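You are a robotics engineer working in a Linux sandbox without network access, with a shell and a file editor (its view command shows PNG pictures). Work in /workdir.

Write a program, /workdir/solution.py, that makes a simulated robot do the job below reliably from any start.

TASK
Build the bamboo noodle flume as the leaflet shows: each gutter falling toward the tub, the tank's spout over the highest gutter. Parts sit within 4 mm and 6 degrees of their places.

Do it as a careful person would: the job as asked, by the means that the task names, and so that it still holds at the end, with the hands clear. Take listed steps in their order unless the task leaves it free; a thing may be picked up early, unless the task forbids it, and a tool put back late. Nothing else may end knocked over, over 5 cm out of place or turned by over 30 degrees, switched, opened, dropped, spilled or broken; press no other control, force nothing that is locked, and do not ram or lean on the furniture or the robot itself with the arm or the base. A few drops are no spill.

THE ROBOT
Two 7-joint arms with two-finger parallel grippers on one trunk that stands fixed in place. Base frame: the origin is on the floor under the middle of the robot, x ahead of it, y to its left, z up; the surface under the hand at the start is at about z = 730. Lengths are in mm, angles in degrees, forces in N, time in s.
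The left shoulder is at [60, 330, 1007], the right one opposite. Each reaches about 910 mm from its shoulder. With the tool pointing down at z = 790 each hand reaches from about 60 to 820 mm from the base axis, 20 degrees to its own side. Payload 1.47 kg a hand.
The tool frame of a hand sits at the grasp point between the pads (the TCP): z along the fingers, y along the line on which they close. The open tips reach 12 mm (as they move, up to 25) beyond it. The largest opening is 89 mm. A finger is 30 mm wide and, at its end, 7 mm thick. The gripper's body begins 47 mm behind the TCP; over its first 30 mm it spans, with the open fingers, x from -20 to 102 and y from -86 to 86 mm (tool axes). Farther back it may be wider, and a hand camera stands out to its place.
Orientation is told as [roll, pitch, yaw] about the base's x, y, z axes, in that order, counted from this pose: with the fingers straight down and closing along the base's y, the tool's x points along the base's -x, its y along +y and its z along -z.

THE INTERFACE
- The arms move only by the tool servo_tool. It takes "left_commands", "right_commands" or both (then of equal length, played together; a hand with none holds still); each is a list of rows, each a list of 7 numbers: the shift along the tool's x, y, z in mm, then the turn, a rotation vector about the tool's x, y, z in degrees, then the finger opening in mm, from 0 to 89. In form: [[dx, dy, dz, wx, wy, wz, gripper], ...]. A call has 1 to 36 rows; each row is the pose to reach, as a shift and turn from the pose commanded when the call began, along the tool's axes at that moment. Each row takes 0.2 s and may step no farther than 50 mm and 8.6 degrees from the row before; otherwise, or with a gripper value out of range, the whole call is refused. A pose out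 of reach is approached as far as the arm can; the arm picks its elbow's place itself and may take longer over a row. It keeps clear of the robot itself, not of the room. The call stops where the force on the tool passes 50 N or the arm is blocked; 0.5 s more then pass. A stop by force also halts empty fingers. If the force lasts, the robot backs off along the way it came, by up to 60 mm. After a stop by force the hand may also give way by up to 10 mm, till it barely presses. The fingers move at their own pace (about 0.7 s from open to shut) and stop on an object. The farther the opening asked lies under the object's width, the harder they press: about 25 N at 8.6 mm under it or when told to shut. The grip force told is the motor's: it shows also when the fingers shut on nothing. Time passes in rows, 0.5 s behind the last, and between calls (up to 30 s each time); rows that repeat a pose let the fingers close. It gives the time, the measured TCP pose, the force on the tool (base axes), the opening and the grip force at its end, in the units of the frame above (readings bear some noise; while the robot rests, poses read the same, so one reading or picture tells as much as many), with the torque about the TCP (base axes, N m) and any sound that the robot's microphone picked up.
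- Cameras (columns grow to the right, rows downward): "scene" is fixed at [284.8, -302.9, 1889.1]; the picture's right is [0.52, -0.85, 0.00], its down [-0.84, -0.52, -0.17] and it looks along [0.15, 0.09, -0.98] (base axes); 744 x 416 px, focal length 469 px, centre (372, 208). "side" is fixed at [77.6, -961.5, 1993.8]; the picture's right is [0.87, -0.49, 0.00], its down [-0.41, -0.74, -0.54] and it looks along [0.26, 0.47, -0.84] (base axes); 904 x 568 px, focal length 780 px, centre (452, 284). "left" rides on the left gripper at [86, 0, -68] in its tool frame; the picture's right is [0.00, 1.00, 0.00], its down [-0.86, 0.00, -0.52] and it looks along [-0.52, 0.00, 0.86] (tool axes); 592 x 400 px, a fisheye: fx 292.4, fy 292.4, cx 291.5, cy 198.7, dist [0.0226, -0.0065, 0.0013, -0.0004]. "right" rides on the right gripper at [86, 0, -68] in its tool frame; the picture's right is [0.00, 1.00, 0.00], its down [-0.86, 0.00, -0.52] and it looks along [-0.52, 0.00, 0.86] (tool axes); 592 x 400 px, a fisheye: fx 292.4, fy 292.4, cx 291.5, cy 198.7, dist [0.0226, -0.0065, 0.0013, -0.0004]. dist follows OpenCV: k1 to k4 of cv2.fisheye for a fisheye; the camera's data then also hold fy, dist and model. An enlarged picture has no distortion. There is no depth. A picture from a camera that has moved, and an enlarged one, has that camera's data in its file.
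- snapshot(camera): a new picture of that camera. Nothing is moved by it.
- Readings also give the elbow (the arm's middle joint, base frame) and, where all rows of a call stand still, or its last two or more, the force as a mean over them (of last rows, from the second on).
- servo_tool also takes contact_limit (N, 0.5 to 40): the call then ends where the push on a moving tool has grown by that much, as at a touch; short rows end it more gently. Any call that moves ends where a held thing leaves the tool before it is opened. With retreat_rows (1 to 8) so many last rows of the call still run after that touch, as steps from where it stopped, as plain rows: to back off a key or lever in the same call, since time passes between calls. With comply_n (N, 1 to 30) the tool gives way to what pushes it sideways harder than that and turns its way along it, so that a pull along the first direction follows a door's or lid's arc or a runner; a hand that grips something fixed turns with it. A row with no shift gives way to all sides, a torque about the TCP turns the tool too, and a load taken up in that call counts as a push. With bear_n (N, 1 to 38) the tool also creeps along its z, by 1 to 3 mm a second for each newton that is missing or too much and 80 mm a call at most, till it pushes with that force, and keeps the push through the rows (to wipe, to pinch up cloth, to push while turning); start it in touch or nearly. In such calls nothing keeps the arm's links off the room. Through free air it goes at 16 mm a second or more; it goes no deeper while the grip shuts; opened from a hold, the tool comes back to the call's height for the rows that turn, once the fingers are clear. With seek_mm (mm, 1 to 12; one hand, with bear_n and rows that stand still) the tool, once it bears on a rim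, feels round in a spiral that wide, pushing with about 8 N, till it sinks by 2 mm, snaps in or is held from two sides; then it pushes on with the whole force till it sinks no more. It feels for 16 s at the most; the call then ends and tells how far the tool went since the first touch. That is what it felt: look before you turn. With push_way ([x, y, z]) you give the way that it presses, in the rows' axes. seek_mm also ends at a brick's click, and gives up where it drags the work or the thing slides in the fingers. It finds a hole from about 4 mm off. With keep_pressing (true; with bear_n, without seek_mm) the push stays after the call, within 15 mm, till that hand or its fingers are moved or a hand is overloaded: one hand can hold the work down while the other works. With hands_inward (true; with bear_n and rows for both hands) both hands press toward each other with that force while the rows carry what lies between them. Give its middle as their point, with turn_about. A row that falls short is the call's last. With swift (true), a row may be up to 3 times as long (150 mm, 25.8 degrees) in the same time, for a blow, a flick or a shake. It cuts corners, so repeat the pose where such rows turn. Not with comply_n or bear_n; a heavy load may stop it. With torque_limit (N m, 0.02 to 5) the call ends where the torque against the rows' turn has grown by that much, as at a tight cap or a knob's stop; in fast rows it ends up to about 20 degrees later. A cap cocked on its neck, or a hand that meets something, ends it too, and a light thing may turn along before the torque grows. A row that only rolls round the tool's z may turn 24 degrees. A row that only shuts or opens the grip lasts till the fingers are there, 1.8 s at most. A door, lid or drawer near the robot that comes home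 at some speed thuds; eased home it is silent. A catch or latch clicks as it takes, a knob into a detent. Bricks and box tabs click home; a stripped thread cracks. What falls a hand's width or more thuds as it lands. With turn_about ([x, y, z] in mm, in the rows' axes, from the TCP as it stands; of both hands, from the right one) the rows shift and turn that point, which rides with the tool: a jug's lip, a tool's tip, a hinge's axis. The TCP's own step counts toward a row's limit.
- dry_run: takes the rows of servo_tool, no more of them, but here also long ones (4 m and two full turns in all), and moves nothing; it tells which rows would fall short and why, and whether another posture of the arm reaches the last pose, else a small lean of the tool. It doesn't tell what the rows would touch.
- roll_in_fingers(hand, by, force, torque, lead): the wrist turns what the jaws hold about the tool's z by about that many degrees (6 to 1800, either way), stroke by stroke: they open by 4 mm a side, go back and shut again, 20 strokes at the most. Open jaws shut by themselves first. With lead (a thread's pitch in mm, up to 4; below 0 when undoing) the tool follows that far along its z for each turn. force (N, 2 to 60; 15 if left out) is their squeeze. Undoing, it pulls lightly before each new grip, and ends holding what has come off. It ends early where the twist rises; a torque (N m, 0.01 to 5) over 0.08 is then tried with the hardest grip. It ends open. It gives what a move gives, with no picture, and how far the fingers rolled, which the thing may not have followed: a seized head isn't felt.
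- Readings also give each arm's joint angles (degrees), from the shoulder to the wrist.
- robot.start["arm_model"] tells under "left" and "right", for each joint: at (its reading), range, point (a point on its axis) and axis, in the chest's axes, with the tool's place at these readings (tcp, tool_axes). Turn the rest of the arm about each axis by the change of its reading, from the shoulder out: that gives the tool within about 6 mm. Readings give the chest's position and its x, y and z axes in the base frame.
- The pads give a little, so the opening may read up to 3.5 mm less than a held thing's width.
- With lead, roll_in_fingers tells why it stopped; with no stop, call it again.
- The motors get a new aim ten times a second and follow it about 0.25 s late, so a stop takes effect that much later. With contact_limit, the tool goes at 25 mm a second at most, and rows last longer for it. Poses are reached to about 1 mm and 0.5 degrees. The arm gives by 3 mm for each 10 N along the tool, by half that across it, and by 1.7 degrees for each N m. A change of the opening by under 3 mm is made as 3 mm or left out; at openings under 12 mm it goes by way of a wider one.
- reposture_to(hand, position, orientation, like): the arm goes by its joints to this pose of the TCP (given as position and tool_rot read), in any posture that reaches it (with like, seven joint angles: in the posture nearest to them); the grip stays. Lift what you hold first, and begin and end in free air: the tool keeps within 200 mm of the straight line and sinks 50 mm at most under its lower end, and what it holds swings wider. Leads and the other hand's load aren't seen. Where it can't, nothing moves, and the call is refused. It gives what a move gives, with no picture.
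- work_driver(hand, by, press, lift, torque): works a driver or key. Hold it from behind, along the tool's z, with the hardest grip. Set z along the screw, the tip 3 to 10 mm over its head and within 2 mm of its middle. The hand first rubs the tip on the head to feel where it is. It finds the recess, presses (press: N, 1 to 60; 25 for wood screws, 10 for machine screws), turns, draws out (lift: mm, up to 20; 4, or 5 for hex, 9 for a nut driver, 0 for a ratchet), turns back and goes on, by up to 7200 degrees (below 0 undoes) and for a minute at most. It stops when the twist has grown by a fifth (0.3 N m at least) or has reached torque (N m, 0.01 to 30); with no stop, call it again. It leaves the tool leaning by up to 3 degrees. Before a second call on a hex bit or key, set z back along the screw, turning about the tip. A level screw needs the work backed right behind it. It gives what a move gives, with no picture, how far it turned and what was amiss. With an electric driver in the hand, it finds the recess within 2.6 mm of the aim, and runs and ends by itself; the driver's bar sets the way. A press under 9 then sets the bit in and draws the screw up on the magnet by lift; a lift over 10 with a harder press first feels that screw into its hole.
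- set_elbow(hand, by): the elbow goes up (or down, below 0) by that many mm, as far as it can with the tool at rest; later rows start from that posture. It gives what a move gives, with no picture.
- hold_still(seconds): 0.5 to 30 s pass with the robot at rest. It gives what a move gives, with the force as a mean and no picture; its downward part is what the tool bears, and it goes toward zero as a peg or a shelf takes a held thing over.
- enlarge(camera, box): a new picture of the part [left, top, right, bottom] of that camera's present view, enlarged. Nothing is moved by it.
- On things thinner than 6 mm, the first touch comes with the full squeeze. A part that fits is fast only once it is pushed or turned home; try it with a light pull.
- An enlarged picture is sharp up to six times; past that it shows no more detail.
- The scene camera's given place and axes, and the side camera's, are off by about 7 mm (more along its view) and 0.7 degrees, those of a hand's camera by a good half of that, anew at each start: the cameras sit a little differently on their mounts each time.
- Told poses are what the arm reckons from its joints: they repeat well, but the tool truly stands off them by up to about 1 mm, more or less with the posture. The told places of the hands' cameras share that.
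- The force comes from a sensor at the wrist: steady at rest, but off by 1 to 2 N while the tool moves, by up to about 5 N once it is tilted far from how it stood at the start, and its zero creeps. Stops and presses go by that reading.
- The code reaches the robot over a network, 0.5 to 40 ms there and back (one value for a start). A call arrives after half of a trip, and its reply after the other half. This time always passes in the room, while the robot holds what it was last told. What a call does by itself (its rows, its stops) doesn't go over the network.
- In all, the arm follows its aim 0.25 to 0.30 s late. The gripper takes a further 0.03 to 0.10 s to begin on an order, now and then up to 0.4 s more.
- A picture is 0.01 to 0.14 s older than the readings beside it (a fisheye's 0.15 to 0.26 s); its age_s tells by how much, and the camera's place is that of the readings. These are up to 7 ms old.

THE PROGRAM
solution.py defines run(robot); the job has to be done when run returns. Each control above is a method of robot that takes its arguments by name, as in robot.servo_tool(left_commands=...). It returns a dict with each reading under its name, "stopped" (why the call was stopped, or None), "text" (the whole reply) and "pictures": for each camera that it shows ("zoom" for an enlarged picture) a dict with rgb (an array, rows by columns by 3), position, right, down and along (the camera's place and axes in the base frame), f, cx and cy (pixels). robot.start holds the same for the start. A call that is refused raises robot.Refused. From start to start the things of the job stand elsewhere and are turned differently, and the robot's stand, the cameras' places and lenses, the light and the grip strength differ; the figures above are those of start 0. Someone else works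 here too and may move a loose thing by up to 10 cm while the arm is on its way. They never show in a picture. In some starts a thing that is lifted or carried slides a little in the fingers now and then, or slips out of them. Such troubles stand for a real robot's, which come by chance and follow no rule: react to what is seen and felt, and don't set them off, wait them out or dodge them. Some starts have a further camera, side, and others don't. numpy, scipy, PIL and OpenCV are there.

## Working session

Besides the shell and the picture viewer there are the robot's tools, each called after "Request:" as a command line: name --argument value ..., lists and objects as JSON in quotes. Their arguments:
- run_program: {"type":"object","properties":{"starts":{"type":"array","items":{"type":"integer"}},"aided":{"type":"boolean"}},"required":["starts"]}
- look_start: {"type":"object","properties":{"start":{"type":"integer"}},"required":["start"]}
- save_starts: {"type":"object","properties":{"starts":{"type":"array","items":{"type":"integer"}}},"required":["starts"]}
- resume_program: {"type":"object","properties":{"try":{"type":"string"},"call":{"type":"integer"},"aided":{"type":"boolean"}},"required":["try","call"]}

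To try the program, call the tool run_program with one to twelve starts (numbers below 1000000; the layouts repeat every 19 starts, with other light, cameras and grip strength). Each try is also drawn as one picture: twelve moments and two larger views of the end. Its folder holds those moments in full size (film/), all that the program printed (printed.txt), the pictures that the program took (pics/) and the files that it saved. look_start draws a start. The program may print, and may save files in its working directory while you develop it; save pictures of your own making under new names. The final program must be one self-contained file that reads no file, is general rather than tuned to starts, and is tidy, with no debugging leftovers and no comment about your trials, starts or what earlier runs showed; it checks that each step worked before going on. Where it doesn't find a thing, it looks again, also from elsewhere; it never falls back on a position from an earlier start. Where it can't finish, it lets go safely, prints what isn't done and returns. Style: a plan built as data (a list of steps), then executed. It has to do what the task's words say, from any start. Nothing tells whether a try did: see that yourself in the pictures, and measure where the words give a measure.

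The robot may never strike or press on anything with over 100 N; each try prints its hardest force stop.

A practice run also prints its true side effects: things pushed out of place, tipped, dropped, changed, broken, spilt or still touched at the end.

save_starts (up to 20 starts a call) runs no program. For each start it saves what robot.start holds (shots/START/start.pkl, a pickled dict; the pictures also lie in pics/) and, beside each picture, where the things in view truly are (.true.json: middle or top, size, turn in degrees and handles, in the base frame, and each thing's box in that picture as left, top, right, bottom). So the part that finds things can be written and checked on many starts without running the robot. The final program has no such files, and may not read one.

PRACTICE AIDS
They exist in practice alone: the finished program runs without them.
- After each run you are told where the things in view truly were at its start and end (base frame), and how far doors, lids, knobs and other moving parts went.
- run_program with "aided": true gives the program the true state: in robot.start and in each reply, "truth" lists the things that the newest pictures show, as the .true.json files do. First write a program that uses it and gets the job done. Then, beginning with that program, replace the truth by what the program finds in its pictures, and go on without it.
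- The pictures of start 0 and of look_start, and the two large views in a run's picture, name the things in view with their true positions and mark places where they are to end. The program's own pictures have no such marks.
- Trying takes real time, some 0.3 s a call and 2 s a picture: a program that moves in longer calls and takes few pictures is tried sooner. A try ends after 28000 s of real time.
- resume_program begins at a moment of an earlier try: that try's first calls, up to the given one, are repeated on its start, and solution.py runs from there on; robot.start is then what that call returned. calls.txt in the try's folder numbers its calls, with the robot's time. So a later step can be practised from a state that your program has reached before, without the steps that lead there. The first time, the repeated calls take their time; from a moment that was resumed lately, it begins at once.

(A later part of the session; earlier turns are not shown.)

```bash
cd /workdir; cat src/5_job.py
```

```text
# ---------------------------------------------------------------------------------------------
# The job
# ---------------------------------------------------------------------------------------------

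# seat: the part's origin in the board's frame; entry: how far above the seat it meets what takes
# it; drop: how far above the seat it is let go; needs: the steps that it rests on or overlaps.
Step = namedtuple("Step", "name kind seat entry drop needs")


def post_step(number, kind):
    seat = (POST_XS[number - 1], FLUME_Y, HOLE_FLOOR)
    return Step(f"post {number}", kind, seat, BOARD_TOP - HOLE_FLOOR, 0, ())


def shoulder_of(post):
    return HOLE_FLOOR + SHAPES[post].height - PEG


def gutter_step(name, number, post, *overlapped):
    seat = (np.mean(POST_XS[number - 1:number + 1]), FLUME_Y, shoulder_of(post))
    return Step(name, "gutter", seat, PEG, 0, (f"post {number}", f"post {number + 1}", *overlapped))


TANK_SEAT = (POST_XS[6], FLUME_Y, shoulder_of("tank post"))
STEPS = [
    Step("tub", "tub", (TUB_X, FLUME_Y, RECESS_FLOOR), BOARD_TOP - RECESS_FLOOR, 0, ()),
    Step("basket", "basket", (TUB_X, FLUME_Y, RECESS_FLOOR + 7.3), 30, 4, ("tub",)),
    post_step(7, "tank post"),
    post_step(6, "long post"),
    post_step(5, "long post"),
    post_step(4, "medium post"),
    post_step(3, "medium post"),
    post_step(2, "short post"),
    post_step(1, "short post"),
    gutter_step("lowest gutter", 1, "short post"),
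    gutter_step("middle gutter", 3, "medium post", "lowest gutter"),
    gutter_step("highest gutter", 5, "long post", "middle gutter"),
    Step("tank", "tank", TANK_SEAT, PEG, 0, ("post 7", "highest gutter")),
    Step("lid", "lid", np.add(TANK_SEAT, [0, 0, 73]), 7, 0, ("tank",)),
    Step("first cup", "cup", (CUP_XS[1], CUP_Y, RECESS_FLOOR), BOARD_TOP - RECESS_FLOOR, 0, ()),
    Step("second cup", "cup", (CUP_XS[0], CUP_Y, RECESS_FLOOR), BOARD_TOP - RECESS_FLOOR, 0, ()),
]

SURVEY = {"right": [(370, -700), (630, -700), (630, -450), (630, -200), (370, -200), (370, -450)],
          "left": [(370, 300), (370, 50), (630, 50), (630, 300)]}
SURVEY_HEIGHT = 1050.0
MOST_TRIES = 12
NUDGES = [(0, 0), (0, 0), *(1.6 * rays(4, -45)[[0, 2, 1, 3], :2]), (0, 0)]


def misfit(thing, goal):
    """How far (mm) and by what angle a thing is off a pose; a round thing's spin doesn't count."""
    axes = (2, 0) if thing.shape.period else (2,)
    return (np.linalg.norm(thing.middle - goal.out(thing.shape.height / 2 * EZ)),
            max(angle_between(thing.pose.R[:, k], goal.R[:, k]) for k in axes))


def sits_at(thing, goal, leeway=1.0):
    shift, angle = misfit(thing, goal)
    return shift < 3.2 * leeway and angle < 4.5 * leeway


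class Job:
    def __init__(self, robot):
        self.world = World()
        self.hands = [Hand(robot, "left"), Hand(robot, "right")]
        self.done = {}                              # step name: the part in its place
        self.doubted = set()                        # done steps whose parts may have been knocked
        self.tries = Counter()
        self.shunned = {step.name: [] for step in STEPS}    # the grasps that have failed in each

    def use(self, hand):
        """Gets the other hand out of this one's way, and this one out of a cramped posture."""
        for other in self.hands:
            if other is not hand or hand.is_wound_up:
                other.park(self.world.relief())
        return hand

    # Looking

    def sweep(self, shift=(0, 0)):
        views = []
        for hand in self.hands:
            self.use(hand).opening = 89.0
            for spot in np.add(SURVEY[hand.side], shift):
                goal = hand.within_reach(Pose([*spot, SURVEY_HEIGHT], attitude(0, 30)))
                hand.travel(goal, self.world.relief(), SURVEY_HEIGHT - 30)
                views.append(hand.look())
        return views

    def calibration_views(self, hand):
        """Near views of the board with the hand turned to either side and leaning."""
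        board, views = self.world.board.pose, []
        centre = board.out([np.clip(board.into(hand.shoulder)[0], -220, 220), 0, 0])
        for back, left, heading, lean in ((20, -60, -80, 0), (20, 0, 0, 0), (20, 60, 80, 0), (50, 0, 0, 30)):
            goal = hand.within_reach(Pose(centre + [-back, left, 225], attitude(heading, lean)))
            goal = goal.at_height(max(goal.p[2], hand.clear_height(goal, self.world.relief(), 30)))
            self.use(hand).travel(hand.within_reach(goal), self.world.relief(), TABLE + TALLEST_PART + 25)
            views.append(hand.look())
        return views

    def calibrate(self, views, relief):
        """Calibrates each camera on its own, as the arms needn't agree on where the board is."""
        board = self.world.board
        a, b = [calibrate(hand.mount, [view for view in views if view.mount is hand.mount], board.pose, relief)
                for hand in self.hands]
        board.pose = Pose((a.p + b.p) / 2, spin(bearing(a.R[:, 0] + b.R[:, 0])))
        note("mounts", *[hand.mount for hand in self.hands], board, a.p - b.p, bearing((b.R.T @ a.R)[:, 0]))  # DEV

    def survey(self):
        world, views = self.world, []
        for hand in self.hands:
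            hand.unfold()
        for shift in ((0, 0), (90, 120), (-40, -120)):
            views += self.sweep(shift)
            world.take_stock(views, ("board", "leaflet"))
            if not world.missing().keys() & {"board", "leaflet"}:
                break
        if world.board is None:
            raise Trouble("the board is nowhere to be seen")
        near = [view for hand in self.hands[::-1] for view in self.calibration_views(hand)]
        self.calibrate(views + near, Relief([]))
        world.take_stock(views + near[3::4])
        self.calibrate(views + near, world.relief(world.board))
        if world.missing().keys() - set(FITTINGS):
            world.take_stock(views + near + self.sweep((90, 120)))

    def move_over(self, point, hand=None, distance=230, aside=0, slant=0):
        """Aims a camera at a point from above: the given hand's, or that which gets there best."""
        relief = self.world.relief()
        options = [(h.viewpoint(point, relief, distance, aside, slant), h)
                   for h in ([hand] if hand else self.hands)]
        (_, tool), hand = min(options, key=lambda option: option[0][0] + 0.5 * option[1].parked)
        self.use(hand).travel(tool, relief)
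        if hand.opening < 89:
            hand.set_opening(89)
        return hand

    def scrutinize(self, thing):
        """Settles how a part lies by enlarged views from two sides; returns whether it is there."""
        hand, views, shape = None, [], thing.shape
        for aside in (-50, 50):
            hand = self.move_over(thing.middle, hand, 200, aside, slant=25)
            views.append(hand.look(np.vstack([thing.hull, ring(shape.radius, 0) + thing.middle])))
        for fallen in (thing.tilt > 15, False):
            starts = [pose for pose in shape.lookalikes(thing.pose, fallen)
                      if pose.out(shape.cloud)[:, 2].min() > TABLE - 12] or [thing.pose]
            quality, seen = best_fit(thing.kind, starts, views, self.world.relief(thing),
                                     tumbling(shape, thing.pose.R), 8)
            note("scrutiny", seen, quality)  # DEV
            thing.pose = seen.pose
        if thing.tilt < 2.5:
            thing.pose = Pose(thing.pose.p, spin(bearing(thing.pose.R[:, 0])))
        return quality > 0.6

    def seek(self, views, lo=WORK_LO, hi=WORK_HI):
        """Adds the missing parts that the views show, whether they stand or have fallen."""
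        phantoms = {kind: [] for kind in SHAPES}
        for thing in self.world.discover(views, lo, hi, fallen_too=True):
            guess, earlier = thing.pose, phantoms[thing.kind]
            if len(earlier) > 2 or any(sits_at(thing, pose) for pose in earlier):
                self.world.things.remove(thing)
            elif thing.kind not in FITTINGS and not self.scrutinize(thing):
                self.world.things.remove(thing)
                earlier.append(guess)

    def search_near(self, point, kind):
        """Looks for a part that isn't where it was: from above, from the sides, then all over."""
        point, views = np.array([*point[:2], TABLE + 40]), []
        wanted = self.world.missing()[kind]
        for shift, aside in (((0, 0), 0), ((0, 90), -40), ((0, -90), 40), ((-80, 0), 0), ((80, 0), 0)):
            views.append(self.move_over(point + [*shift, 0], distance=300, aside=aside).look())
            self.world.forget_absent(views[-1])
            if len(views) in (3, 5):
                self.seek(views, point[:2] - 220, point[:2] + 220)
                if self.world.missing()[kind] < wanted:
                    return
        self.seek(views + self.sweep())

    def check_surroundings(self, view):
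        """Finds again the parts that someone has moved; the plan is then made anew."""
        absent = self.world.forget_absent(view)
        for thing in absent:
            if self.world.missing()[thing.kind]:
                self.search_near(thing.pose.p, thing.kind)
        if absent:
            raise Moved(f"the {absent[0].kind} wasn't where it had been")

    def find_again(self, thing):
        self.world.things.remove(thing)
        self.search_near(thing.pose.p, thing.kind)

    def look_anew(self, kind):
        """Forgets the loose parts of a kind and seeks them where they were, and all over."""
        for thing in self.world.loose(kind):
            self.find_again(thing)
        if self.world.missing()[kind]:
            self.seek(self.sweep((90, 120)) + self.sweep((-60, 0)))

    def confirm(self, thing, hand):
        """Refines a loose part's pose from an enlarged view."""
        starts = thing.shape.lookalikes(thing.pose)
        ways = (tumbling(thing.shape, thing.pose.R, 5) if thing.tilt > 0.1
                else np.vstack([sliding(thing.shape, 5), motions([2 * EZ])]))
        quality, seen = best_fit(thing.kind, starts, [hand.look(thing.hull)], self.world.relief(thing), ways, 7)
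        note("confirm", seen, quality, seen.pose.p - thing.pose.p)  # DEV
        if quality < 0.6:
            self.find_again(thing)
            raise Moved(f"the {thing.kind} wasn't where it had been")
        thing.pose = seen.pose

    def locate_board(self, hand):
        """Takes the board's pose from a near view, which cancels the arm's own errors there."""
        world, view = self.world, hand.look()
        if hand.load:
            view = view.without(hand.load.hull)
        known, relief = world.board.pose, world.relief(world.board, hand.load)
        about = np.array([*hand.tool.p[:2], TABLE + BOARD_TOP])
        ways, quality = motions([4 * EX, 4 * EY, 2 * EZ], [0.6 * EZ]), 0.5
        for reach, if_under in ((0, 1), (16, 0.75), (104, 0.45)):
            if not 0 < quality < if_under:
                return
            shifts = lattice([-reach, -reach, 0], [reach, reach, 0], 8)
            quality, seen = best_fit("board", map(known.shifted, shifts), [view], relief, ways, 8, about,
                                     least=14 + reach)
            note("board", quality, seen.pose.out(known.into(about)) - about)  # DEV
            if quality > (0.85 if reach else 0.75):
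                world.set_board(seen.pose.at_height(TABLE))
                return

    def locate_load(self, hand):
        """Measures how the part sits in the fingers, where it may have slid or turned."""
        thing, (x, y, z) = hand.load, hand.tool.R.T
        views = [hand.look(np.vstack([thing.hull, thing.hull - 15 * EZ]))]
        about, relief = hand.tool.out(10 * EZ), self.world.relief(thing)
        swing = min(6.0, np.degrees(5 / max(thing.shape.height, thing.shape.radius)))
        rolls = thing.kind == "gutter" or hand.grip.slope != 0
        turns = [swing * y, (5 if rolls else 0.7) * x] + [2 * z] * bool(thing.shape.period or rolls)
        ways = motions([3 * x, 1.5 * y, 3 * z], turns)
        quality, seen = best_fit(thing.kind, [thing.pose], views, relief, ways, 6, about)
        for pitches in ((0,), (-2 * swing, 2 * swing, -4 * swing, 4 * swing)):
            if quality > 0.9:
                break
            starts = [thing.pose.turned(turn(pitch * y + roll * x), about).shifted(-slide * EZ)
                      for pitch in pitches for slide in range(-5, 31, 5)
                      for roll in ((0, -10, 10, -20, 20) if rolls else (0,))]
            other = best_fit(thing.kind, starts, views, relief, ways, 6, about, least=25)
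            if other[0] > max(quality + 0.08, 0.72):
                quality, seen = other
        note("load", thing.kind, quality, "foot", (seen.pose.p - thing.pose.p) @ spin(bearing(x)), "rot", Rotation.from_matrix(hand.tool.R.T @ seen.pose.R @ thing.pose.R.T @ hand.tool.R).as_rotvec(degrees=True), hand.gap)  # DEV
        if quality > 0.6:
            hand.held, thing.pose = hand.tool.inverse() * seen.pose, seen.pose

    def look_at_seat(self, thing, step, hand):
        """Fits a part near its seat in an enlarged view; returns the quality and the fitted part."""
        self.locate_board(hand)
        goal, shape = self.world.board.pose * Pose(step.seat), thing.shape
        swing = min(4.0, np.degrees(4 / max(shape.height, shape.radius)))
        ways = motions(3.5 * np.eye(3), [swing * EX, swing * EY] + [2 * swing * EZ] * bool(shape.period))
        starts = [goal.shifted(z * EZ) for z in (0, step.entry / 2, step.entry)]
        quality, seen = best_fit(thing.kind, starts, [hand.look(thing.hull)], self.world.relief(thing), ways)
        note("verify", step.name, quality, goal.into(seen.middle) - thing.shape.height / 2 * EZ, Rotation.from_matrix(goal.R.T @ seen.pose.R).as_rotvec(degrees=True))  # DEV
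        return quality, seen

    def verify(self, thing, step, hand=None):
        """Counts a step as done if its part is seen on the seat, and else learns where that is.
        The given hand first looks from where it stands."""
        world, seat = self.world, Pose(step.seat)
        for aside in (None, 0, 60, -60)[hand is None:]:
            if aside is not None:
                hand = self.move_over(thing.pose.out(thing.shape.height * EZ), hand, 180, aside, slant=25)
            quality, seen = self.look_at_seat(thing, step, hand)
            if quality > 0.6 and sits_at(seen, world.board.pose * seat):
                break
        else:
            self.undo(step.name)
            thing.pose = seen.pose if quality > 0.6 else thing.pose
            if not self.scrutinize(thing):
                self.find_again(thing)
            if thing not in world.things or not sits_at(thing, world.board.pose * seat, 1.2):
                raise Moved(f"the {thing.kind} isn't in its place")
        thing.seat, thing.pose = seat, world.board.pose * seat
        self.done[step.name] = thing

    # Handling

    def choose(self, things, goal, shunned, direct=True):
        """The best plan for one of the things. Where it is awkward or impossible to bring one
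        straight to the goal, the plan may end on the table, where it can be gripped anew."""
        plans = [plan for thing in things if direct
                 for plan in plan_moves(self.hands, thing, [goal], self.world.relief(thing), shunned)]
        if not any(plan.cost < 14 for plan in plans):
            plans += [plan for thing in things for plan in self.relays(thing, goal, shunned)]
        return min(plans, key=lambda plan: plan.cost, default=None)

    def relays(self, thing, goal, shunned):
        """A few plans that leave a thing on the table: upright, where a hand can take it on to
        the goal, or else still lying, where a hand has the room to stand it up."""
        relief, plans = self.world.relief(thing), []
        cleared = self.world.relief(thing, *self.world.strays())
        for lying in (False, True)[:1 + (thing.tilt > 45)]:
            rests = self.world.resting_places(thing, thing.pose.R if lying else np.eye(3))
            for first in plan_moves(self.hands, thing, itertools.islice(rests, 120), relief, shunned):
                laid = Thing(thing.kind, first.goal)
                then = Pose([*laid.middle[:2], TABLE], goal.R) if lying else goal
                plans += [first._replace(cost=first.cost + onward.cost + 3 + 6 * lying, direct=False)
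                          for onward in plan_moves(self.hands, laid, [then], cleared)]
                if len(plans) == 10:
                    break
            if any(plan.cost < 25 for plan in plans):
                break
        return plans

    def take(self, plan):
        """Grips the part and lifts it a little."""
        hand, thing, grip = self.use(plan.hand), plan.thing, plan.grip
        tool = thing.pose * plan.grasp
        back = way_out(thing.pose, tool)
        hover = tool.shifted((grip.depth + 25) * back)
        hand.opening = grip.opening
        hand.travel(hover, self.world.relief(), careful=True)
        self.check_surroundings(hand.look())
        self.confirm(thing, hand)
        planned, tool = tool, thing.pose * plan.grasp
        if (np.linalg.norm(tool.p - planned.p) > 12 or not np.allclose(tool.R, planned.R, atol=0.3)
                or hand.crowding(tool.shifted(2 * EZ), (grip.width,), self.world.relief(thing)) == np.inf):
            raise Moved(f"the {thing.kind} wasn't where it had been")
        hand.settle(tool.shifted((grip.depth + 15) * back), np.zeros(3))
        if hand.feel(back * (back @ (tool.p - hand.tool.p)), 5, 5) and back @ (hand.tool.p - tool.p) > 3:
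            hand.go(hover)
            raise Trouble(f"the fingers met something above the {thing.kind}")
        hand.set_opening(0)
        note("gap", hand.gap, hand.tool.p - tool.p)  # DEV
        if not max(grip.least_gap, grip.width - 6) <= hand.gap <= grip.width + 5:
            hand.set_opening(grip.opening)
            hand.go(hover)
            raise Trouble(f"the fingers didn't close on the {thing.kind}")
        held = hand.tool.inverse() * thing.pose
        centred = (plan.grasp.inverse().p[1] - held.p[1]) * EY
        hand.load, hand.held, hand.grip = thing, held.shifted(centred), grip
        if hand.feel(22 * EZ, 12, 5):
            raise Trouble(f"the {thing.kind} is stuck")
        expected = thing.middle
        self.locate_load(hand)
        if (expected - thing.middle)[2] > 0.55 * grip.depth:
            raise Trouble(f"the {thing.kind} has slid to the fingertips")

    def goal_for_load(self, hand, goal):
        """The goal, spun to suit the way that the part now sits in the hand; None if none does."""
        cost, turned = best_spin(hand, hand.grip, hand.held.inverse(), hand.load.kind, goal,
                                 self.world.relief(hand.load))
        return goal * turned if cost < np.inf else None

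    def set_down(self, hand, goal, entry=0.0, drop=0.0, on_board=False):
        """Brings the load over its goal, lines it up by eye and lowers it till it rests there."""
        world, thing = self.world, hand.load
        seat = world.board.pose.inverse() * goal

        def height():
            return thing.pose.p[2] - goal.p[2] - drop

        hand.travel(goal.shifted((entry + 32) * EZ) * hand.held.inverse(), world.relief(thing), careful=True)
        self.locate_load(hand)
        for nudge in NUDGES:
            for _ in range(3):
                if on_board:
                    self.locate_board(hand)
                    goal = world.board.pose * seat
                shift, angle = misfit(thing, goal.at_height(thing.pose.p[2]))
                hand.settle(goal.shifted([*nudge, entry + 7]) * hand.held.inverse(), hand.held.p)
                if shift < 4 and angle < 3:
                    break
                self.locate_load(hand)
            hand.feel(-(height() + (0 if drop else 5)) * EZ, 5, 2)
            note("lowered", thing.kind, height(), (thing.pose.p - goal.p)[:2], nudge)  # DEV
            if 2 < height() < entry - 1 and not drop:
                hand.feel(-(height() + 4) * EZ, 10, 1.5)
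                note("pressed", thing.kind, height(), (thing.pose.p - goal.p)[:2], nudge)  # DEV
            self.locate_load(hand)
            if height() < 2.8:
                self.let_go(hand)
                thing.pose = goal.shifted((thing.pose.p - goal.p) * [1, 1, 0])
                return
            hand.rise(max(entry + 12 - drop - height(), 8))
            self.locate_load(hand)
        raise Trouble(f"the {thing.kind} doesn't go into its place")

    def let_go(self, hand):
        hand.load = None
        hand.set_opening(hand.grip.opening)
        hand.send(hand.between(hand.tool, hand.tool.shifted((hand.grip.depth + 16) * EZ), 8, 7.5))

    def put_aside(self, hand, origin):
        """Leaves the load where it came from, or else at a free spot, or else right below."""
        thing = hand.load
        places = itertools.islice(self.world.resting_places(thing), 60)
        if origin.R[2, 2] > 0.999 and origin.p[2] < TABLE + HOLE_FLOOR + 3:
            places = itertools.chain([origin], places)
        goals = filter(None, (self.goal_for_load(hand, place) for place in places))
        for goal in itertools.islice(goals, 3):
            try:
                self.set_down(hand, goal, BOARD_TOP - HOLE_FLOOR if goal.p[2] > TABLE + 4 else 0)
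                return
            except Slipped:
                raise
            except Trouble as trouble:
                print(f"Putting the {thing.kind} aside: {trouble}")
        hand.feel((TABLE - 5 - thing.hull[:, 2].min()) * EZ, 5, 4)
        self.let_go(hand)

    def move(self, plan, step=None):
        """Carries out a plan that ends on a step's seat, or on the table; the hand ends empty."""
        hand, thing, origin = plan.hand, plan.thing, plan.thing.pose
        try:
            try:
                self.take(plan)
                goal = self.goal_for_load(hand, plan.goal)
                if goal is None:
                    raise Trouble(f"the {thing.kind} sits badly in the fingers")
                if step:
                    self.set_down(hand, goal.shifted(-step.drop * EZ), step.entry, step.drop, True)
                else:
                    self.set_down(hand, goal)
            except Trouble as trouble:
                if not isinstance(trouble, (Moved, Slipped)):
                    self.doubt(hand.tool.p, 120)
                if hand.load and not isinstance(trouble, Slipped):
                    note("ASIDE", trouble)  # DEV
                    self.put_aside(hand, origin)
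                raise
        except Slipped:
            note("SLIP", thing, hand.tool)  # DEV
            hand.load = None
            self.doubt(thing.middle, 170)
            hand.rise(40)
            self.find_again(thing)
            raise

    # Going through the steps

    def options(self, step):
        """What may be moved for a step, as (parts, the step that they are for, whether they may go
        there now). Parts that lie on the board are in the way and come first."""
        strays = self.world.strays()
        if strays:
            own = next(s for s in STEPS if s.kind == strays[0].kind and s.name not in self.done)
            yield strays[:1], own, own is step and len(strays) == 1
        yield self.world.loose(step.kind), step, True

    def next_plan(self, step):
        """The next move for a step. A part that stands is looked at from afar before it is final."""
        for things, purpose, direct in self.options(step):
            goal = self.world.board.pose * Pose(np.add(purpose.seat, purpose.drop * EZ))
            plan = self.choose(things, goal, self.shunned[step.name], direct)
            if plan and plan.thing.tilt < 15:
                self.check_surroundings(self.move_over(plan.thing.middle, plan.hand).look())
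                self.confirm(plan.thing, plan.hand)
                plan = self.choose([plan.thing], goal, self.shunned[step.name], direct)
            if plan:
                return plan
        self.tries[step.name] += MOST_TRIES // 4
        self.look_anew(step.kind)
        raise Moved(f"no {step.kind} was seen where a hand could take it")

    def attempt(self, step):
        """Makes one move for a step, unless its part is there already, and checks the outcome."""
        self.tries[step.name] += 1
        for thing in self.world.loose(step.kind):
            if sits_at(thing, self.world.board.pose * Pose(step.seat)):
                self.verify(thing, step)
                return
        plan = self.next_plan(step)
        thing, tool = plan.thing, plan.thing.pose * plan.grasp
        note("plan", step.name, plan.hand.side, plan.cost, plan.direct, tool, plan.goal * plan.grasp, thing.kind)  # DEV
        if thing in self.world.strays():
            self.doubt(thing.middle, max(thing.shape.height / 2, thing.shape.radius) + 25)
        try:
            self.move(plan, step if plan.direct else None)
        except Trouble as trouble:
            if not isinstance(trouble, (Moved, Slipped)):
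                self.shunned[step.name].append((plan.hand, tool.R))
            raise
        if plan.direct:
            self.verify(thing, step, plan.hand)

    def doubt(self, point, reach):
        """Notes that the placed parts around a point may have been knocked."""
        self.doubted |= {name for name, thing in self.done.items()
                         if np.hypot(*(thing.hull - point)[:, :2].T).min() < reach}

    def inspect(self, step):
        """Settles a doubt. A covered part can't be seen; it is judged by the part on top of it."""
        self.doubted.remove(step.name)
        if step.name in self.done and not self.world.is_covered(self.done[step.name]):
            self.verify(self.done[step.name], step)

    def undo(self, name):
        """Counts a step as not done, and with it those that need it."""
        if name in self.done:
            self.done.pop(name).seat = None
            for step in STEPS:
                if name in step.needs:
                    self.undo(step.name)

    def work(self):
        """Settles the doubts from the top down, and does the open steps in their order."""
        while True:
            tasks = [(self.inspect, s) for s in STEPS[::-1] if s.name in self.doubted]
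            tasks += [(self.attempt, s) for s in STEPS if s.name not in self.done
                      and self.tries[s.name] < MOST_TRIES and self.done.keys() >= set(s.needs)]
            if not tasks:
                return
            action, step = tasks[0]
            try:
                action(step)
            except Trouble as trouble:
                print(f"{step.name}: {trouble}")
                note("TROUBLE", step.name, trouble)  # DEV
                if not isinstance(trouble, (Moved, Slipped)):
                    self.clear_hands()

    def build(self):
        """Builds the flume and then looks it over, till a look finds nothing more to do."""
        self.survey()
        self.work()
        for _ in range(3):
            self.doubted, tries = set(self.done), self.tries.copy()
            self.work()
            if self.tries == tries:
                return

    def clear_hands(self):
        for hand in self.hands:
            try:
                hand.park(self.world.relief())
            except Trouble as trouble:
                print(f"Parking: {trouble}")


def run(robot):
    job = Job(robot)
    try:
        job.build()
    except Trouble as trouble:
        print(f"Stopped: {trouble}")
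    job.clear_hands()
    left = [step.name for step in STEPS if step.name not in job.done]
    print("Not done: " + ", ".join(left) if left else "The flume is built.")
```

```bash
cd /workdir; cat src/4_hand.py
```

```text
# ---------------------------------------------------------------------------------------------
# The arms
# ---------------------------------------------------------------------------------------------

class Trouble(Exception):
    """Something didn't go as planned; the step is begun again from a fresh look."""


class Slipped(Trouble):
    """The part has left the fingers."""


class Moved(Trouble):
    """A thing isn't where it was thought to be."""


FINGERS_DOWN = np.diag([1.0, -1.0, -1.0])
TOLD_ZERO = np.diag([-1.0, 1.0, -1.0])
CAMERA_AT, CAMERA_PITCH = np.array([86.0, 0.0, -68.0]), 31.0
TALLEST_PART = 170.0


def attitude(heading, lean=0.0, roll=0.0):
    """The camera is on the side of the heading; with a lean the fingers point that way too."""
    return Rotation.from_euler("ZXY", [heading, roll, -lean], degrees=True).as_matrix() @ FINGERS_DOWN


def ramp(excess, scale):
    return (max(excess, 0.0) / scale) ** 2


class Hand:
    UPPER_ARM, FOREARM, WRIST_LENGTH, WRIST_OFFSET, FOREARM_KINK = 297.7, 351.2, 247.0, 76.0, 12.75

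    def __init__(self, robot, side):
        self.robot, self.side = robot, side
        self.sign = 1 if side == "left" else -1
        self.shoulder = np.array([60.0, 330.0 * self.sign, 1007.0])
        self.mount = np.zeros(6)
        self.load = None                            # the part in the fingers
        self.held = None                            # its pose in the tool's frame
        self.grip = None                            # the way that it is held
        self.whole_view = None                      # the last picture that wasn't enlarged
        self.parked = self.at_rest = False
        self.read(robot.start)
        self.opening = float(np.clip(self.gap, 0, 89))

    def read(self, reply):
        told = Rotation.from_euler("xyz", reply[f"{self.side}_tool_rot"], degrees=True)
        self.tool = Pose(reply[f"{self.side}_position"], told.as_matrix() @ TOLD_ZERO)
        self.gap, self.elbow = reply[f"{self.side}_finger_gap"], reply[f"{self.side}_elbow"]
        self.joints, self.at_rest = np.array(reply[f"{self.side}_joint angles"]), False
        if self.load:
            self.load.pose = self.tool * self.held

    def call(self, control, **arguments):
        try:
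            reply = getattr(self.robot, control)(**arguments)
        except self.robot.Refused as refusal:
            raise Trouble(f"the robot refused {control}: {refusal}") from None
        if control not in ("snapshot", "enlarge"):
            self.read(reply)
        return reply

    def azimuth(self, point):
        return bearing(point - self.shoulder)

    @property
    def is_wound_up(self):
        """Whether the shoulder's joints have turned against each other toward their stops."""
        return abs(self.joints[2]) > 90

    # What the arm can do

    def posture(self, tool):
        """With the elbow up: the wrist, the elbow, the wrist's bend and the hand's twist."""
        x, _, z = tool.R.T
        heel = tool.p - self.WRIST_LENGTH * z
        forearm = unit(heel - self.shoulder)
        for _ in range(3):
            offset = unit(forearm - forearm @ z * z)
            wrist = heel - self.WRIST_OFFSET * offset
            span = np.linalg.norm(wrist - self.shoulder)
            ahead = (wrist - self.shoulder) / span
            up = unit(EZ - ahead[2] * ahead)
            cosine = (self.FOREARM ** 2 + span ** 2 - self.UPPER_ARM ** 2) / (2 * self.FOREARM * span)
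            dip = np.arccos(np.clip(cosine, -1, 1))
            axis = dip + np.radians(self.FOREARM_KINK)
            forearm = np.cos(axis) * ahead - np.sin(axis) * up
        elbow = wrist - self.FOREARM * (np.cos(dip) * ahead - np.sin(dip) * up)
        bend = np.degrees(np.arctan2(-z @ (np.sin(axis) * ahead + np.cos(axis) * up), z @ forearm))
        return wrist, elbow, bend, angle_between(x, offset)

    def spare_reach(self, tool):
        return self.UPPER_ARM + self.FOREARM - np.linalg.norm(self.posture(tool)[0] - self.shoulder)

    def strain(self, tool):
        """0 for an easy pose, more near the arm's limits, infinite beyond them."""
        wrist, _, bend, twist = self.posture(tool)
        span = np.linalg.norm(wrist - self.shoulder)
        spare = self.UPPER_ARM + self.FOREARM - span
        off_other_arm = np.hypot(*(wrist - self.shoulder * [1, -1, 1])[:2])
        if spare < 5 or span < 170 or off_other_arm < 240 or not 10 < bend < 150 or twist > 160:
            return np.inf
        return (ramp(45 - spare, 20) + ramp(230 - span, 30) + ramp(300 - off_other_arm, 40)
                + ramp(30 - bend, 10) + ramp(twist - 90, 40))

    def body_points(self, tool):
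        """Points of the gripper's body and of the forearm's underside."""
        wrist, elbow, _, _ = self.posture(tool)
        side = 45 * unit(np.cross(wrist - elbow, EZ))
        under = [spaced(wrist, elbow, 20) + shift for shift in (-62 * EZ, side - 40 * EZ, -side - 40 * EZ)]
        return np.vstack([tool.out(GRIPPER_BODY), *under])

    def crowding(self, tool, gaps, relief):
        """0 if the hand has ample room at and above this pose, infinite if it would touch."""
        fingers = tool.out(np.vstack([p for gap in gaps for p in finger_parts(round(gap))]))
        body, least = self.body_points(tool), np.inf
        for margin, cost in ((2, 9), (4, 5), (8, 2), (12, 0.7), (20, 0)):
            if ((fingers[:, 2] < relief.under(fingers, margin) + 1).any()
                    or (body[:, 2] < relief.under(body, margin + 4) + margin / 2 + 4).any()):
                break
            least = cost
        return least

    def clear_height(self, tool, relief, margin, floor=TABLE):
        """The lowest height of this pose at which hand and load clear everything by the margin."""
        own = [*finger_parts(round(self.gap)), *finger_parts(round(self.opening))]
        if self.load:
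            own.append(self.held.out(self.load.shape.cloud[::23]))
        points = np.vstack([tool.out(np.vstack(own)), self.body_points(tool)])
        ground = np.maximum(relief.under(points, margin), floor)
        return tool.p[2] + (ground + margin - points[:, 2]).max()

    def within_reach(self, tool):
        """The pose, drawn toward the shoulder as far as the arm needs."""
        inward = unit((self.shoulder - tool.p) * [1, 1, 0])
        for _ in range(40):
            if self.spare_reach(tool) > 20:
                break
            tool = tool.shifted(10 * inward)
        return tool

    def between(self, a, b, step, turn_step):
        """Poses from a (left out) to b; the hand turns the way that keeps clear of its stop."""
        ends = []
        for pose in (a, b):
            angles = Rotation.from_matrix(pose.R @ FINGERS_DOWN).as_euler("ZXY", degrees=True)
            azimuth = self.azimuth(pose.p - self.WRIST_LENGTH * pose.R[:, 2])
            ends.append(np.r_[pose.p, azimuth + wrap(angles[0] - azimuth), -angles[2], angles[1]])
        change = ends[1] - ends[0]
        count = np.ceil(max(np.linalg.norm(change[:3]) / step, np.abs(change[3:]).sum() / turn_step, 1))
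        return [Pose(v[:3], attitude(*v[3:])) for v in np.linspace(*ends, int(count) + 1)[1:]]

    def route(self, goal, relief, floor):
        """Waypoints that rise, cross over everything and come down above the goal."""
        start, best = self.tool, None
        if np.linalg.norm((goal.p - start.p)[:2]) < 25:
            floor = TABLE
        for margin, pull in itertools.product((26, 14, 8), (0, 60, 130, 220)):
            corners = [start, goal]
            if pull:
                corners[1:1] = [c.shifted(pull * unit((self.shoulder - c.p) * [1, 1, 0]))
                                if self.spare_reach(c) < 200 else c for c in corners]
            track = [start] + [p for a, b in zip(corners, corners[1:]) for p in self.between(a, b, 22, 7)]
            heights = np.array([self.clear_height(p, relief, margin, floor - margin) for p in track])
            heights[[0, -1]] = np.maximum(heights[[0, -1]], [start.p[2], goal.p[2]])
            padded = np.pad(heights, 1, "edge")
            heights = np.max([padded[:-2], heights, padded[2:]], 0)
            heights = np.minimum(np.maximum.accumulate(heights), np.maximum.accumulate(heights[::-1])[::-1])
            track = [p.at_height(z) for p, z in zip(track, heights)]
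            spare = min(self.spare_reach(p) for p in track)
            if best is None or spare > best[0]:
                best = spare, track
            if spare > 6:
                break
        return best[1]

    def viewpoint(self, point, relief, distance, aside, slant):
        """The cost and the pose to look down on a point at a slant; aside turns it round that point."""
        options = []
        for lean, swing in itertools.product(range(-10, 31 + slant, 10), (0, -30, 30, -60, 60)):
            heading = self.azimuth(point) + aside + swing
            R = attitude(heading, lean)
            sight = attitude(heading, lean - CAMERA_PITCH + 8)[:, 2]
            wish = Pose(point - distance * sight - R @ CAMERA_AT, R)
            tool = self.within_reach(wish)
            tool = self.within_reach(tool.at_height(max(tool.p[2], self.clear_height(tool, relief, 26))))
            cost = np.linalg.norm(tool.p - wish.p) / 40 + abs(abs(lean - 25) - slant) / 12 + abs(swing) / 40
            options.append((cost + self.strain(tool), tool))
        return min(options, key=lambda option: option[0])

    # What the arm does

    def send(self, poses, **options):
        """Follows poses that lie a row apart; returns why the arm stopped, or None."""
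        self.parked = False
        for first in range(0, len(poses), 20):
            rows, undo = [], self.tool.inverse()
            for pose in poses[first:first + 20]:
                move = undo * pose
                rotation = Rotation.from_matrix(move.R).as_rotvec(degrees=True)
                rows.append([*map(float, move.p), *map(float, rotation), self.opening])
            reply = self.call("servo_tool", **{f"{self.side}_commands": rows}, **options)
            if self.load and (self.gap < self.grip.least_gap or "left the tool" in str(reply["stopped"])):
                raise Slipped(f"the {self.load.kind} slipped out of the fingers")
            if reply["stopped"]:
                return reply["stopped"]
            if np.linalg.norm(self.tool.p - pose.p) > 8:
                break
        return None

    def go(self, *waypoints, careful=False):
        """Moves through free air; if careful, slowly and only till it touches something."""
        step = 5 if careful else 30 if self.load else 40
        poses = [p for a, b in zip((self.tool, *waypoints), waypoints)
                 for p in self.between(a, b, step, step / 4 if careful else 7.5)]
        if self.send(poses, **({"contact_limit": 8} if careful else {})):
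            raise Trouble(f"the {self.side} hand met something on its way")
        if np.linalg.norm(self.tool.p - waypoints[-1].p) > 8:
            raise Trouble(f"the {self.side} arm can't reach its goal")

    def raise_elbow(self):
        sag = self.posture(self.tool)[1][2] - self.elbow[2]
        if sag > 40:
            before = self.joints, self.tool  # DEV
            self.call("set_elbow", hand=self.side, by=float(sag))
            note("elbow", self.side, sag, self.posture(self.tool)[1][2] - self.elbow[2], before[0].round(), self.joints.round(), self.tool.p - before[1].p)  # DEV

    def travel(self, goal, relief, floor=None, careful=False):
        """Goes to a pose over everything that is known, and no lower than the floor."""
        track = self.route(goal, relief, floor or TABLE + (70 if self.load else TALLEST_PART + 10))
        if track[0].p[2] > self.tool.p[2] + 2:
            self.go(track[0])
        self.raise_elbow()
        self.go(*track[1:])
        self.raise_elbow()
        if track[-1].p[2] > goal.p[2] + 2:
            self.go(goal, careful=careful)

    def settle(self, goal, point):
        """Goes to a nearby pose and corrects it till a point of the tool's frame is in line."""
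        self.go(goal, careful=True)
        for _ in range(3):
            miss = (goal.out(point) - self.tool.out(point)) * [1, 1, 0]
            if np.linalg.norm(miss) < 0.5:
                break
            self.go(self.tool.shifted(miss))

    def feel(self, shift, limit, step):
        """Goes straight on till it touches; returns whether it did."""
        poses = self.between(self.tool, self.tool.shifted(shift), step, 7.5)
        return self.send(poses, contact_limit=limit) is not None

    def rise(self, by):
        """Goes straight up, as far of that as the arm can."""
        while by > 15 and self.spare_reach(self.tool.shifted(by * EZ)) < 4:
            by -= 5
        self.send(self.between(self.tool, self.tool.shifted(by * EZ), 30, 7.5))

    def set_opening(self, opening):
        self.opening = float(opening)
        self.send([self.tool] * 2)

    def look(self, points=None):
        """The camera's whole view, or an enlarged one of what lies around the points."""
        if not self.at_rest:
            self.call("hold_still", seconds=0.5)
            self.at_rest = True
        if points is None:
            picture = self.call("snapshot", camera=self.side)["pictures"][self.side]
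            self.whole_view = View(picture, self.tool, self.gap, self.mount)
            return self.whole_view
        whole = self.whole_view
        pixels = whole.project(whole.tool.out(self.tool.into(points)))
        size = np.array(whole.free.shape[::-1]) - 1
        lo = np.clip(pixels.min(0) - 14, 0, size - 100)
        hi = np.clip(pixels.max(0) + 14, lo + 100, size)
        reply = self.call("enlarge", camera=self.side, box=[int(v) for v in (*lo, *hi)])
        return View(reply["pictures"]["zoom"], self.tool, self.gap, self.mount)

    def rest_pose(self):
        place = np.array([240.0, 640.0 * self.sign, 1080.0])
        return Pose(place, attitude(self.azimuth(place), 10))

    def unfold(self):
        """Goes to the rest pose, in a posture with the elbow up and the joints in mid-range."""
        self.opening = 89.0
        self.rise(max(1080 - self.tool.p[2], 1))
        rest = self.rest_pose()
        told = Rotation.from_matrix(rest.R @ TOLD_ZERO).as_euler("xyz", degrees=True)
        like = [-self.sign * self.azimuth(rest.p), -10, 0, 110, 0, 70, 0]
        try:
            self.call("reposture_to", hand=self.side, position=rest.p.tolist(),
                      orientation=told.tolist(), like=like)
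        except Trouble:
            self.send(self.between(self.tool, rest, 40, 7.5))
        self.parked = np.linalg.norm(self.tool.p - rest.p) < 30

    def park(self, relief):
        if not self.parked:
            try:
                self.travel(self.rest_pose(), relief)
                self.parked = not self.is_wound_up
            except Trouble as trouble:
                print(f"Parking: {trouble}")
        if not self.parked:
            note("UNFOLD", self.side, self.joints.round())  # DEV
            self.unfold()


# ---------------------------------------------------------------------------------------------
# Choosing hand and grasp
# ---------------------------------------------------------------------------------------------

class Grip(namedtuple("Grip", "anchor depth slope width play leans cost overhang", defaults=[0, np.inf])):
    """A way to hold a part.

    anchor: where the pads meet its upper edge; depth: how far below that they reach; slope: of a
    wall that is pinched; play: room at each side of the open fingers; overhang: how far leaning
    pads may reach past the anchor, which lets them take the part where it lies on its side.
    """

    @property
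    def opening(self):
        return self.width + 2 * self.play

    @property
    def least_gap(self):
        return max(self.width - 12, 0.3 * self.width)


LEANS, GUTTER_LEANS = (-30, -15, 0, 10, 20, 30, 40, 50), (-40, -30, -15, 0, 15, 30, 40)
LYING_LEANS = (-105, -90, -75, -52, -45, -38, -30, 45, 52, 60, 75, 90, 105)
GRIPS = {
    **{k: [Grip((0, 0, SHAPES[k].height - PEG), 32, 0, 28, 8, LEANS),
           Grip((0, 0, SHAPES[k].height - PEG), 32, 0, 28, 7, LYING_LEANS, 3, 10.5),
           Grip((0, 0, SHAPES[k].height / 2 + 10), 30, 0, 25, 5, (-90, 90), 20, -7.5)] for k in POSTS},
    "gutter": [Grip(GUTTER_FRAME.p, 26, 0, 44, 8, GUTTER_LEANS),
               *[Grip(GUTTER_FRAME.out(x * EX), 15, 0, 44, 7, GUTTER_LEANS, 2 + abs(x) / 30)
                 for x in (0, -50, 50)],
               *[Grip(GUTTER_FRAME.out([x, 19.8, 0]), 13, 21, 6, 5, GUTTER_LEANS, 6 + abs(x) / 30)
                 for x in (0, -40, 40)]],
    "tank": [Grip((0, 0, 80), 32, 0, 54, 8, LEANS),
             Grip((0, 0, 80), 36, 0, 54, 7, LYING_LEANS, 3, 18)],
    "cup": [Grip((0, 0, 55), 28, 0, 55, 8, LEANS),
            Grip((0, 23, 55), 18, 6, 8.5, 5, LEANS[:-1], 1.5),
            Grip((0, 0, 55), 30, 0, 55, 7, LYING_LEANS, 5, 18)],
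    "lid": [Grip((0, 0, 27), 12, 0, 17.4, 9, LEANS)],
    "tub": [Grip((0, 51.6, 37.3), 20, 16, 7, 9.5, LEANS[:-1])],
    "basket": [Grip((0, 45.8, 43), 10, 19.5, 5.5, 6, LEANS[:-1])],
}

# grasp: the tool in the part's frame; direct: whether the goal is the part's place in the flume.
Plan = namedtuple("Plan", "cost hand thing grip grasp goal direct", defaults=[True])


@lru_cache(maxsize=None)
def grasps(kind):
    """(cost, grip, tool pose in the part's frame) for the ways to hold a part, the best first."""
    found = []
    headings = {0: (0,), 180: (0, 180), 360: range(0, 360, 15)}[SHAPES[kind].period]
    for grip in GRIPS[kind] + [grip._replace(play=3.5, cost=grip.cost + 3) for grip in GRIPS[kind]]:
        tip = tip_length(grip.width)
        pad = lattice([-15, 0, tip - 38], [15, 0, tip], 1)
        for lean, side in itertools.product(grip.leans, (-1, 1) if grip.slope else (1,)):
            R = attitude(0, lean)
            x, _, z = (pad @ R.T).T
            ahead = -1 if lean < 0 else 1
            advance = min(-ahead * x[z <= z.min() + grip.depth].mean(), grip.overhang - (ahead * x).max())
            tool = Pose([ahead * advance, 0, -grip.depth - z.min()], R)
            wall = Pose(np.multiply(grip.anchor, [1, side, 1]), turn(-side * grip.slope * EX))
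            cost = grip.cost + min((lean / (18 if grip.depth < 13 else 28)) ** 2, 8) + (lean < 0) * 0.3
            found += [(cost, grip, wall * Pose(R=spin(heading)) * tool) for heading in headings]
    return sorted(found, key=lambda grasp: grasp[0])


def way_out(pose, tool):
    """The way that the fingers leave a part: up, or along themselves if it isn't upright."""
    return EZ if pose.R[2, 2] > 0.99 else -tool.R[:, 2]


def end_cost(hand, grip, pose, tool, relief):
    """The cost of taking or leaving a part at a pose, with the tool at the other pose: the arm's
    strain, the want of room for the hand, and what blocks the camera's sight."""
    hover = tool.shifted((grip.depth + 25) * way_out(pose, tool))
    cost = hand.strain(tool) if tool.R[2, 2] < -0.45 else np.inf
    if cost < np.inf:
        cost = max(cost, hand.strain(hover))
    if cost < np.inf:
        cost += hand.crowding(tool, (grip.width, grip.opening), relief)
    if cost < np.inf:
        cost += min(hand.strain(tool.shifted(130 * EZ)), 4) / 4
        cost += 8 * relief.hides(tool.p + ring(15, 15, 6), tool.out(CAMERA_AT)).mean()
        if pose.R[2, 2] <= 0.99:
            cost += hand.crowding(hover, (grip.opening,), relief) / 4
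    return cost + abs(wrap(bearing(tool.R[:, 0]) - hand.azimuth(tool.p))) / 150


def best_spin(hand, grip, grasp, kind, pose, relief, shunned=()):
    """The cost and the spin of a part at a pose that suits a grasp best, if the part is round.

    Grasps cost more for each of the shunned (hand, tool attitude) pairs that they resemble.
    """
    options = []
    for angle in (0,) if SHAPES[kind].period else bearing(pose.R[2]) + np.arange(0, 360, 12):
        turned = Pose(R=spin(angle))
        tool = pose * turned * grasp
        dislike = sum(1 + 3 * np.allclose(tool.R, R, atol=0.25) for h, R in shunned if h is hand)
        options.append((end_cost(hand, grip, pose, tool, relief) + dislike, turned))
    return min(options, key=lambda option: option[0])


def plan_moves(hands, thing, goals, relief, shunned=()):
    """For each goal that one hand can bring a thing to, the cheapest plan."""
    options = list(itertools.product(grasps(thing.kind), hands))

    @lru_cache(maxsize=None)
    def taking(k):
        (_, grip, grasp), hand = options[k]
        return best_spin(hand, grip, grasp, thing.kind, thing.pose, relief, shunned)

    for goal in goals:
        best = Plan(np.inf, *[None] * 5)
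        for k, ((cost, grip, grasp), hand) in enumerate(options):
            if cost >= best.cost:
                break
            extra, at_start = taking(k)
            if cost + extra < best.cost:
                leaving, at_goal = best_spin(hand, grip, grasp, thing.kind, goal, relief)
                if cost + extra + leaving < best.cost:
                    best = Plan(cost + extra + leaving, hand, thing, grip, at_start * grasp,
                                goal * at_goal * at_start.inverse())
        if best.hand:
            yield best
```

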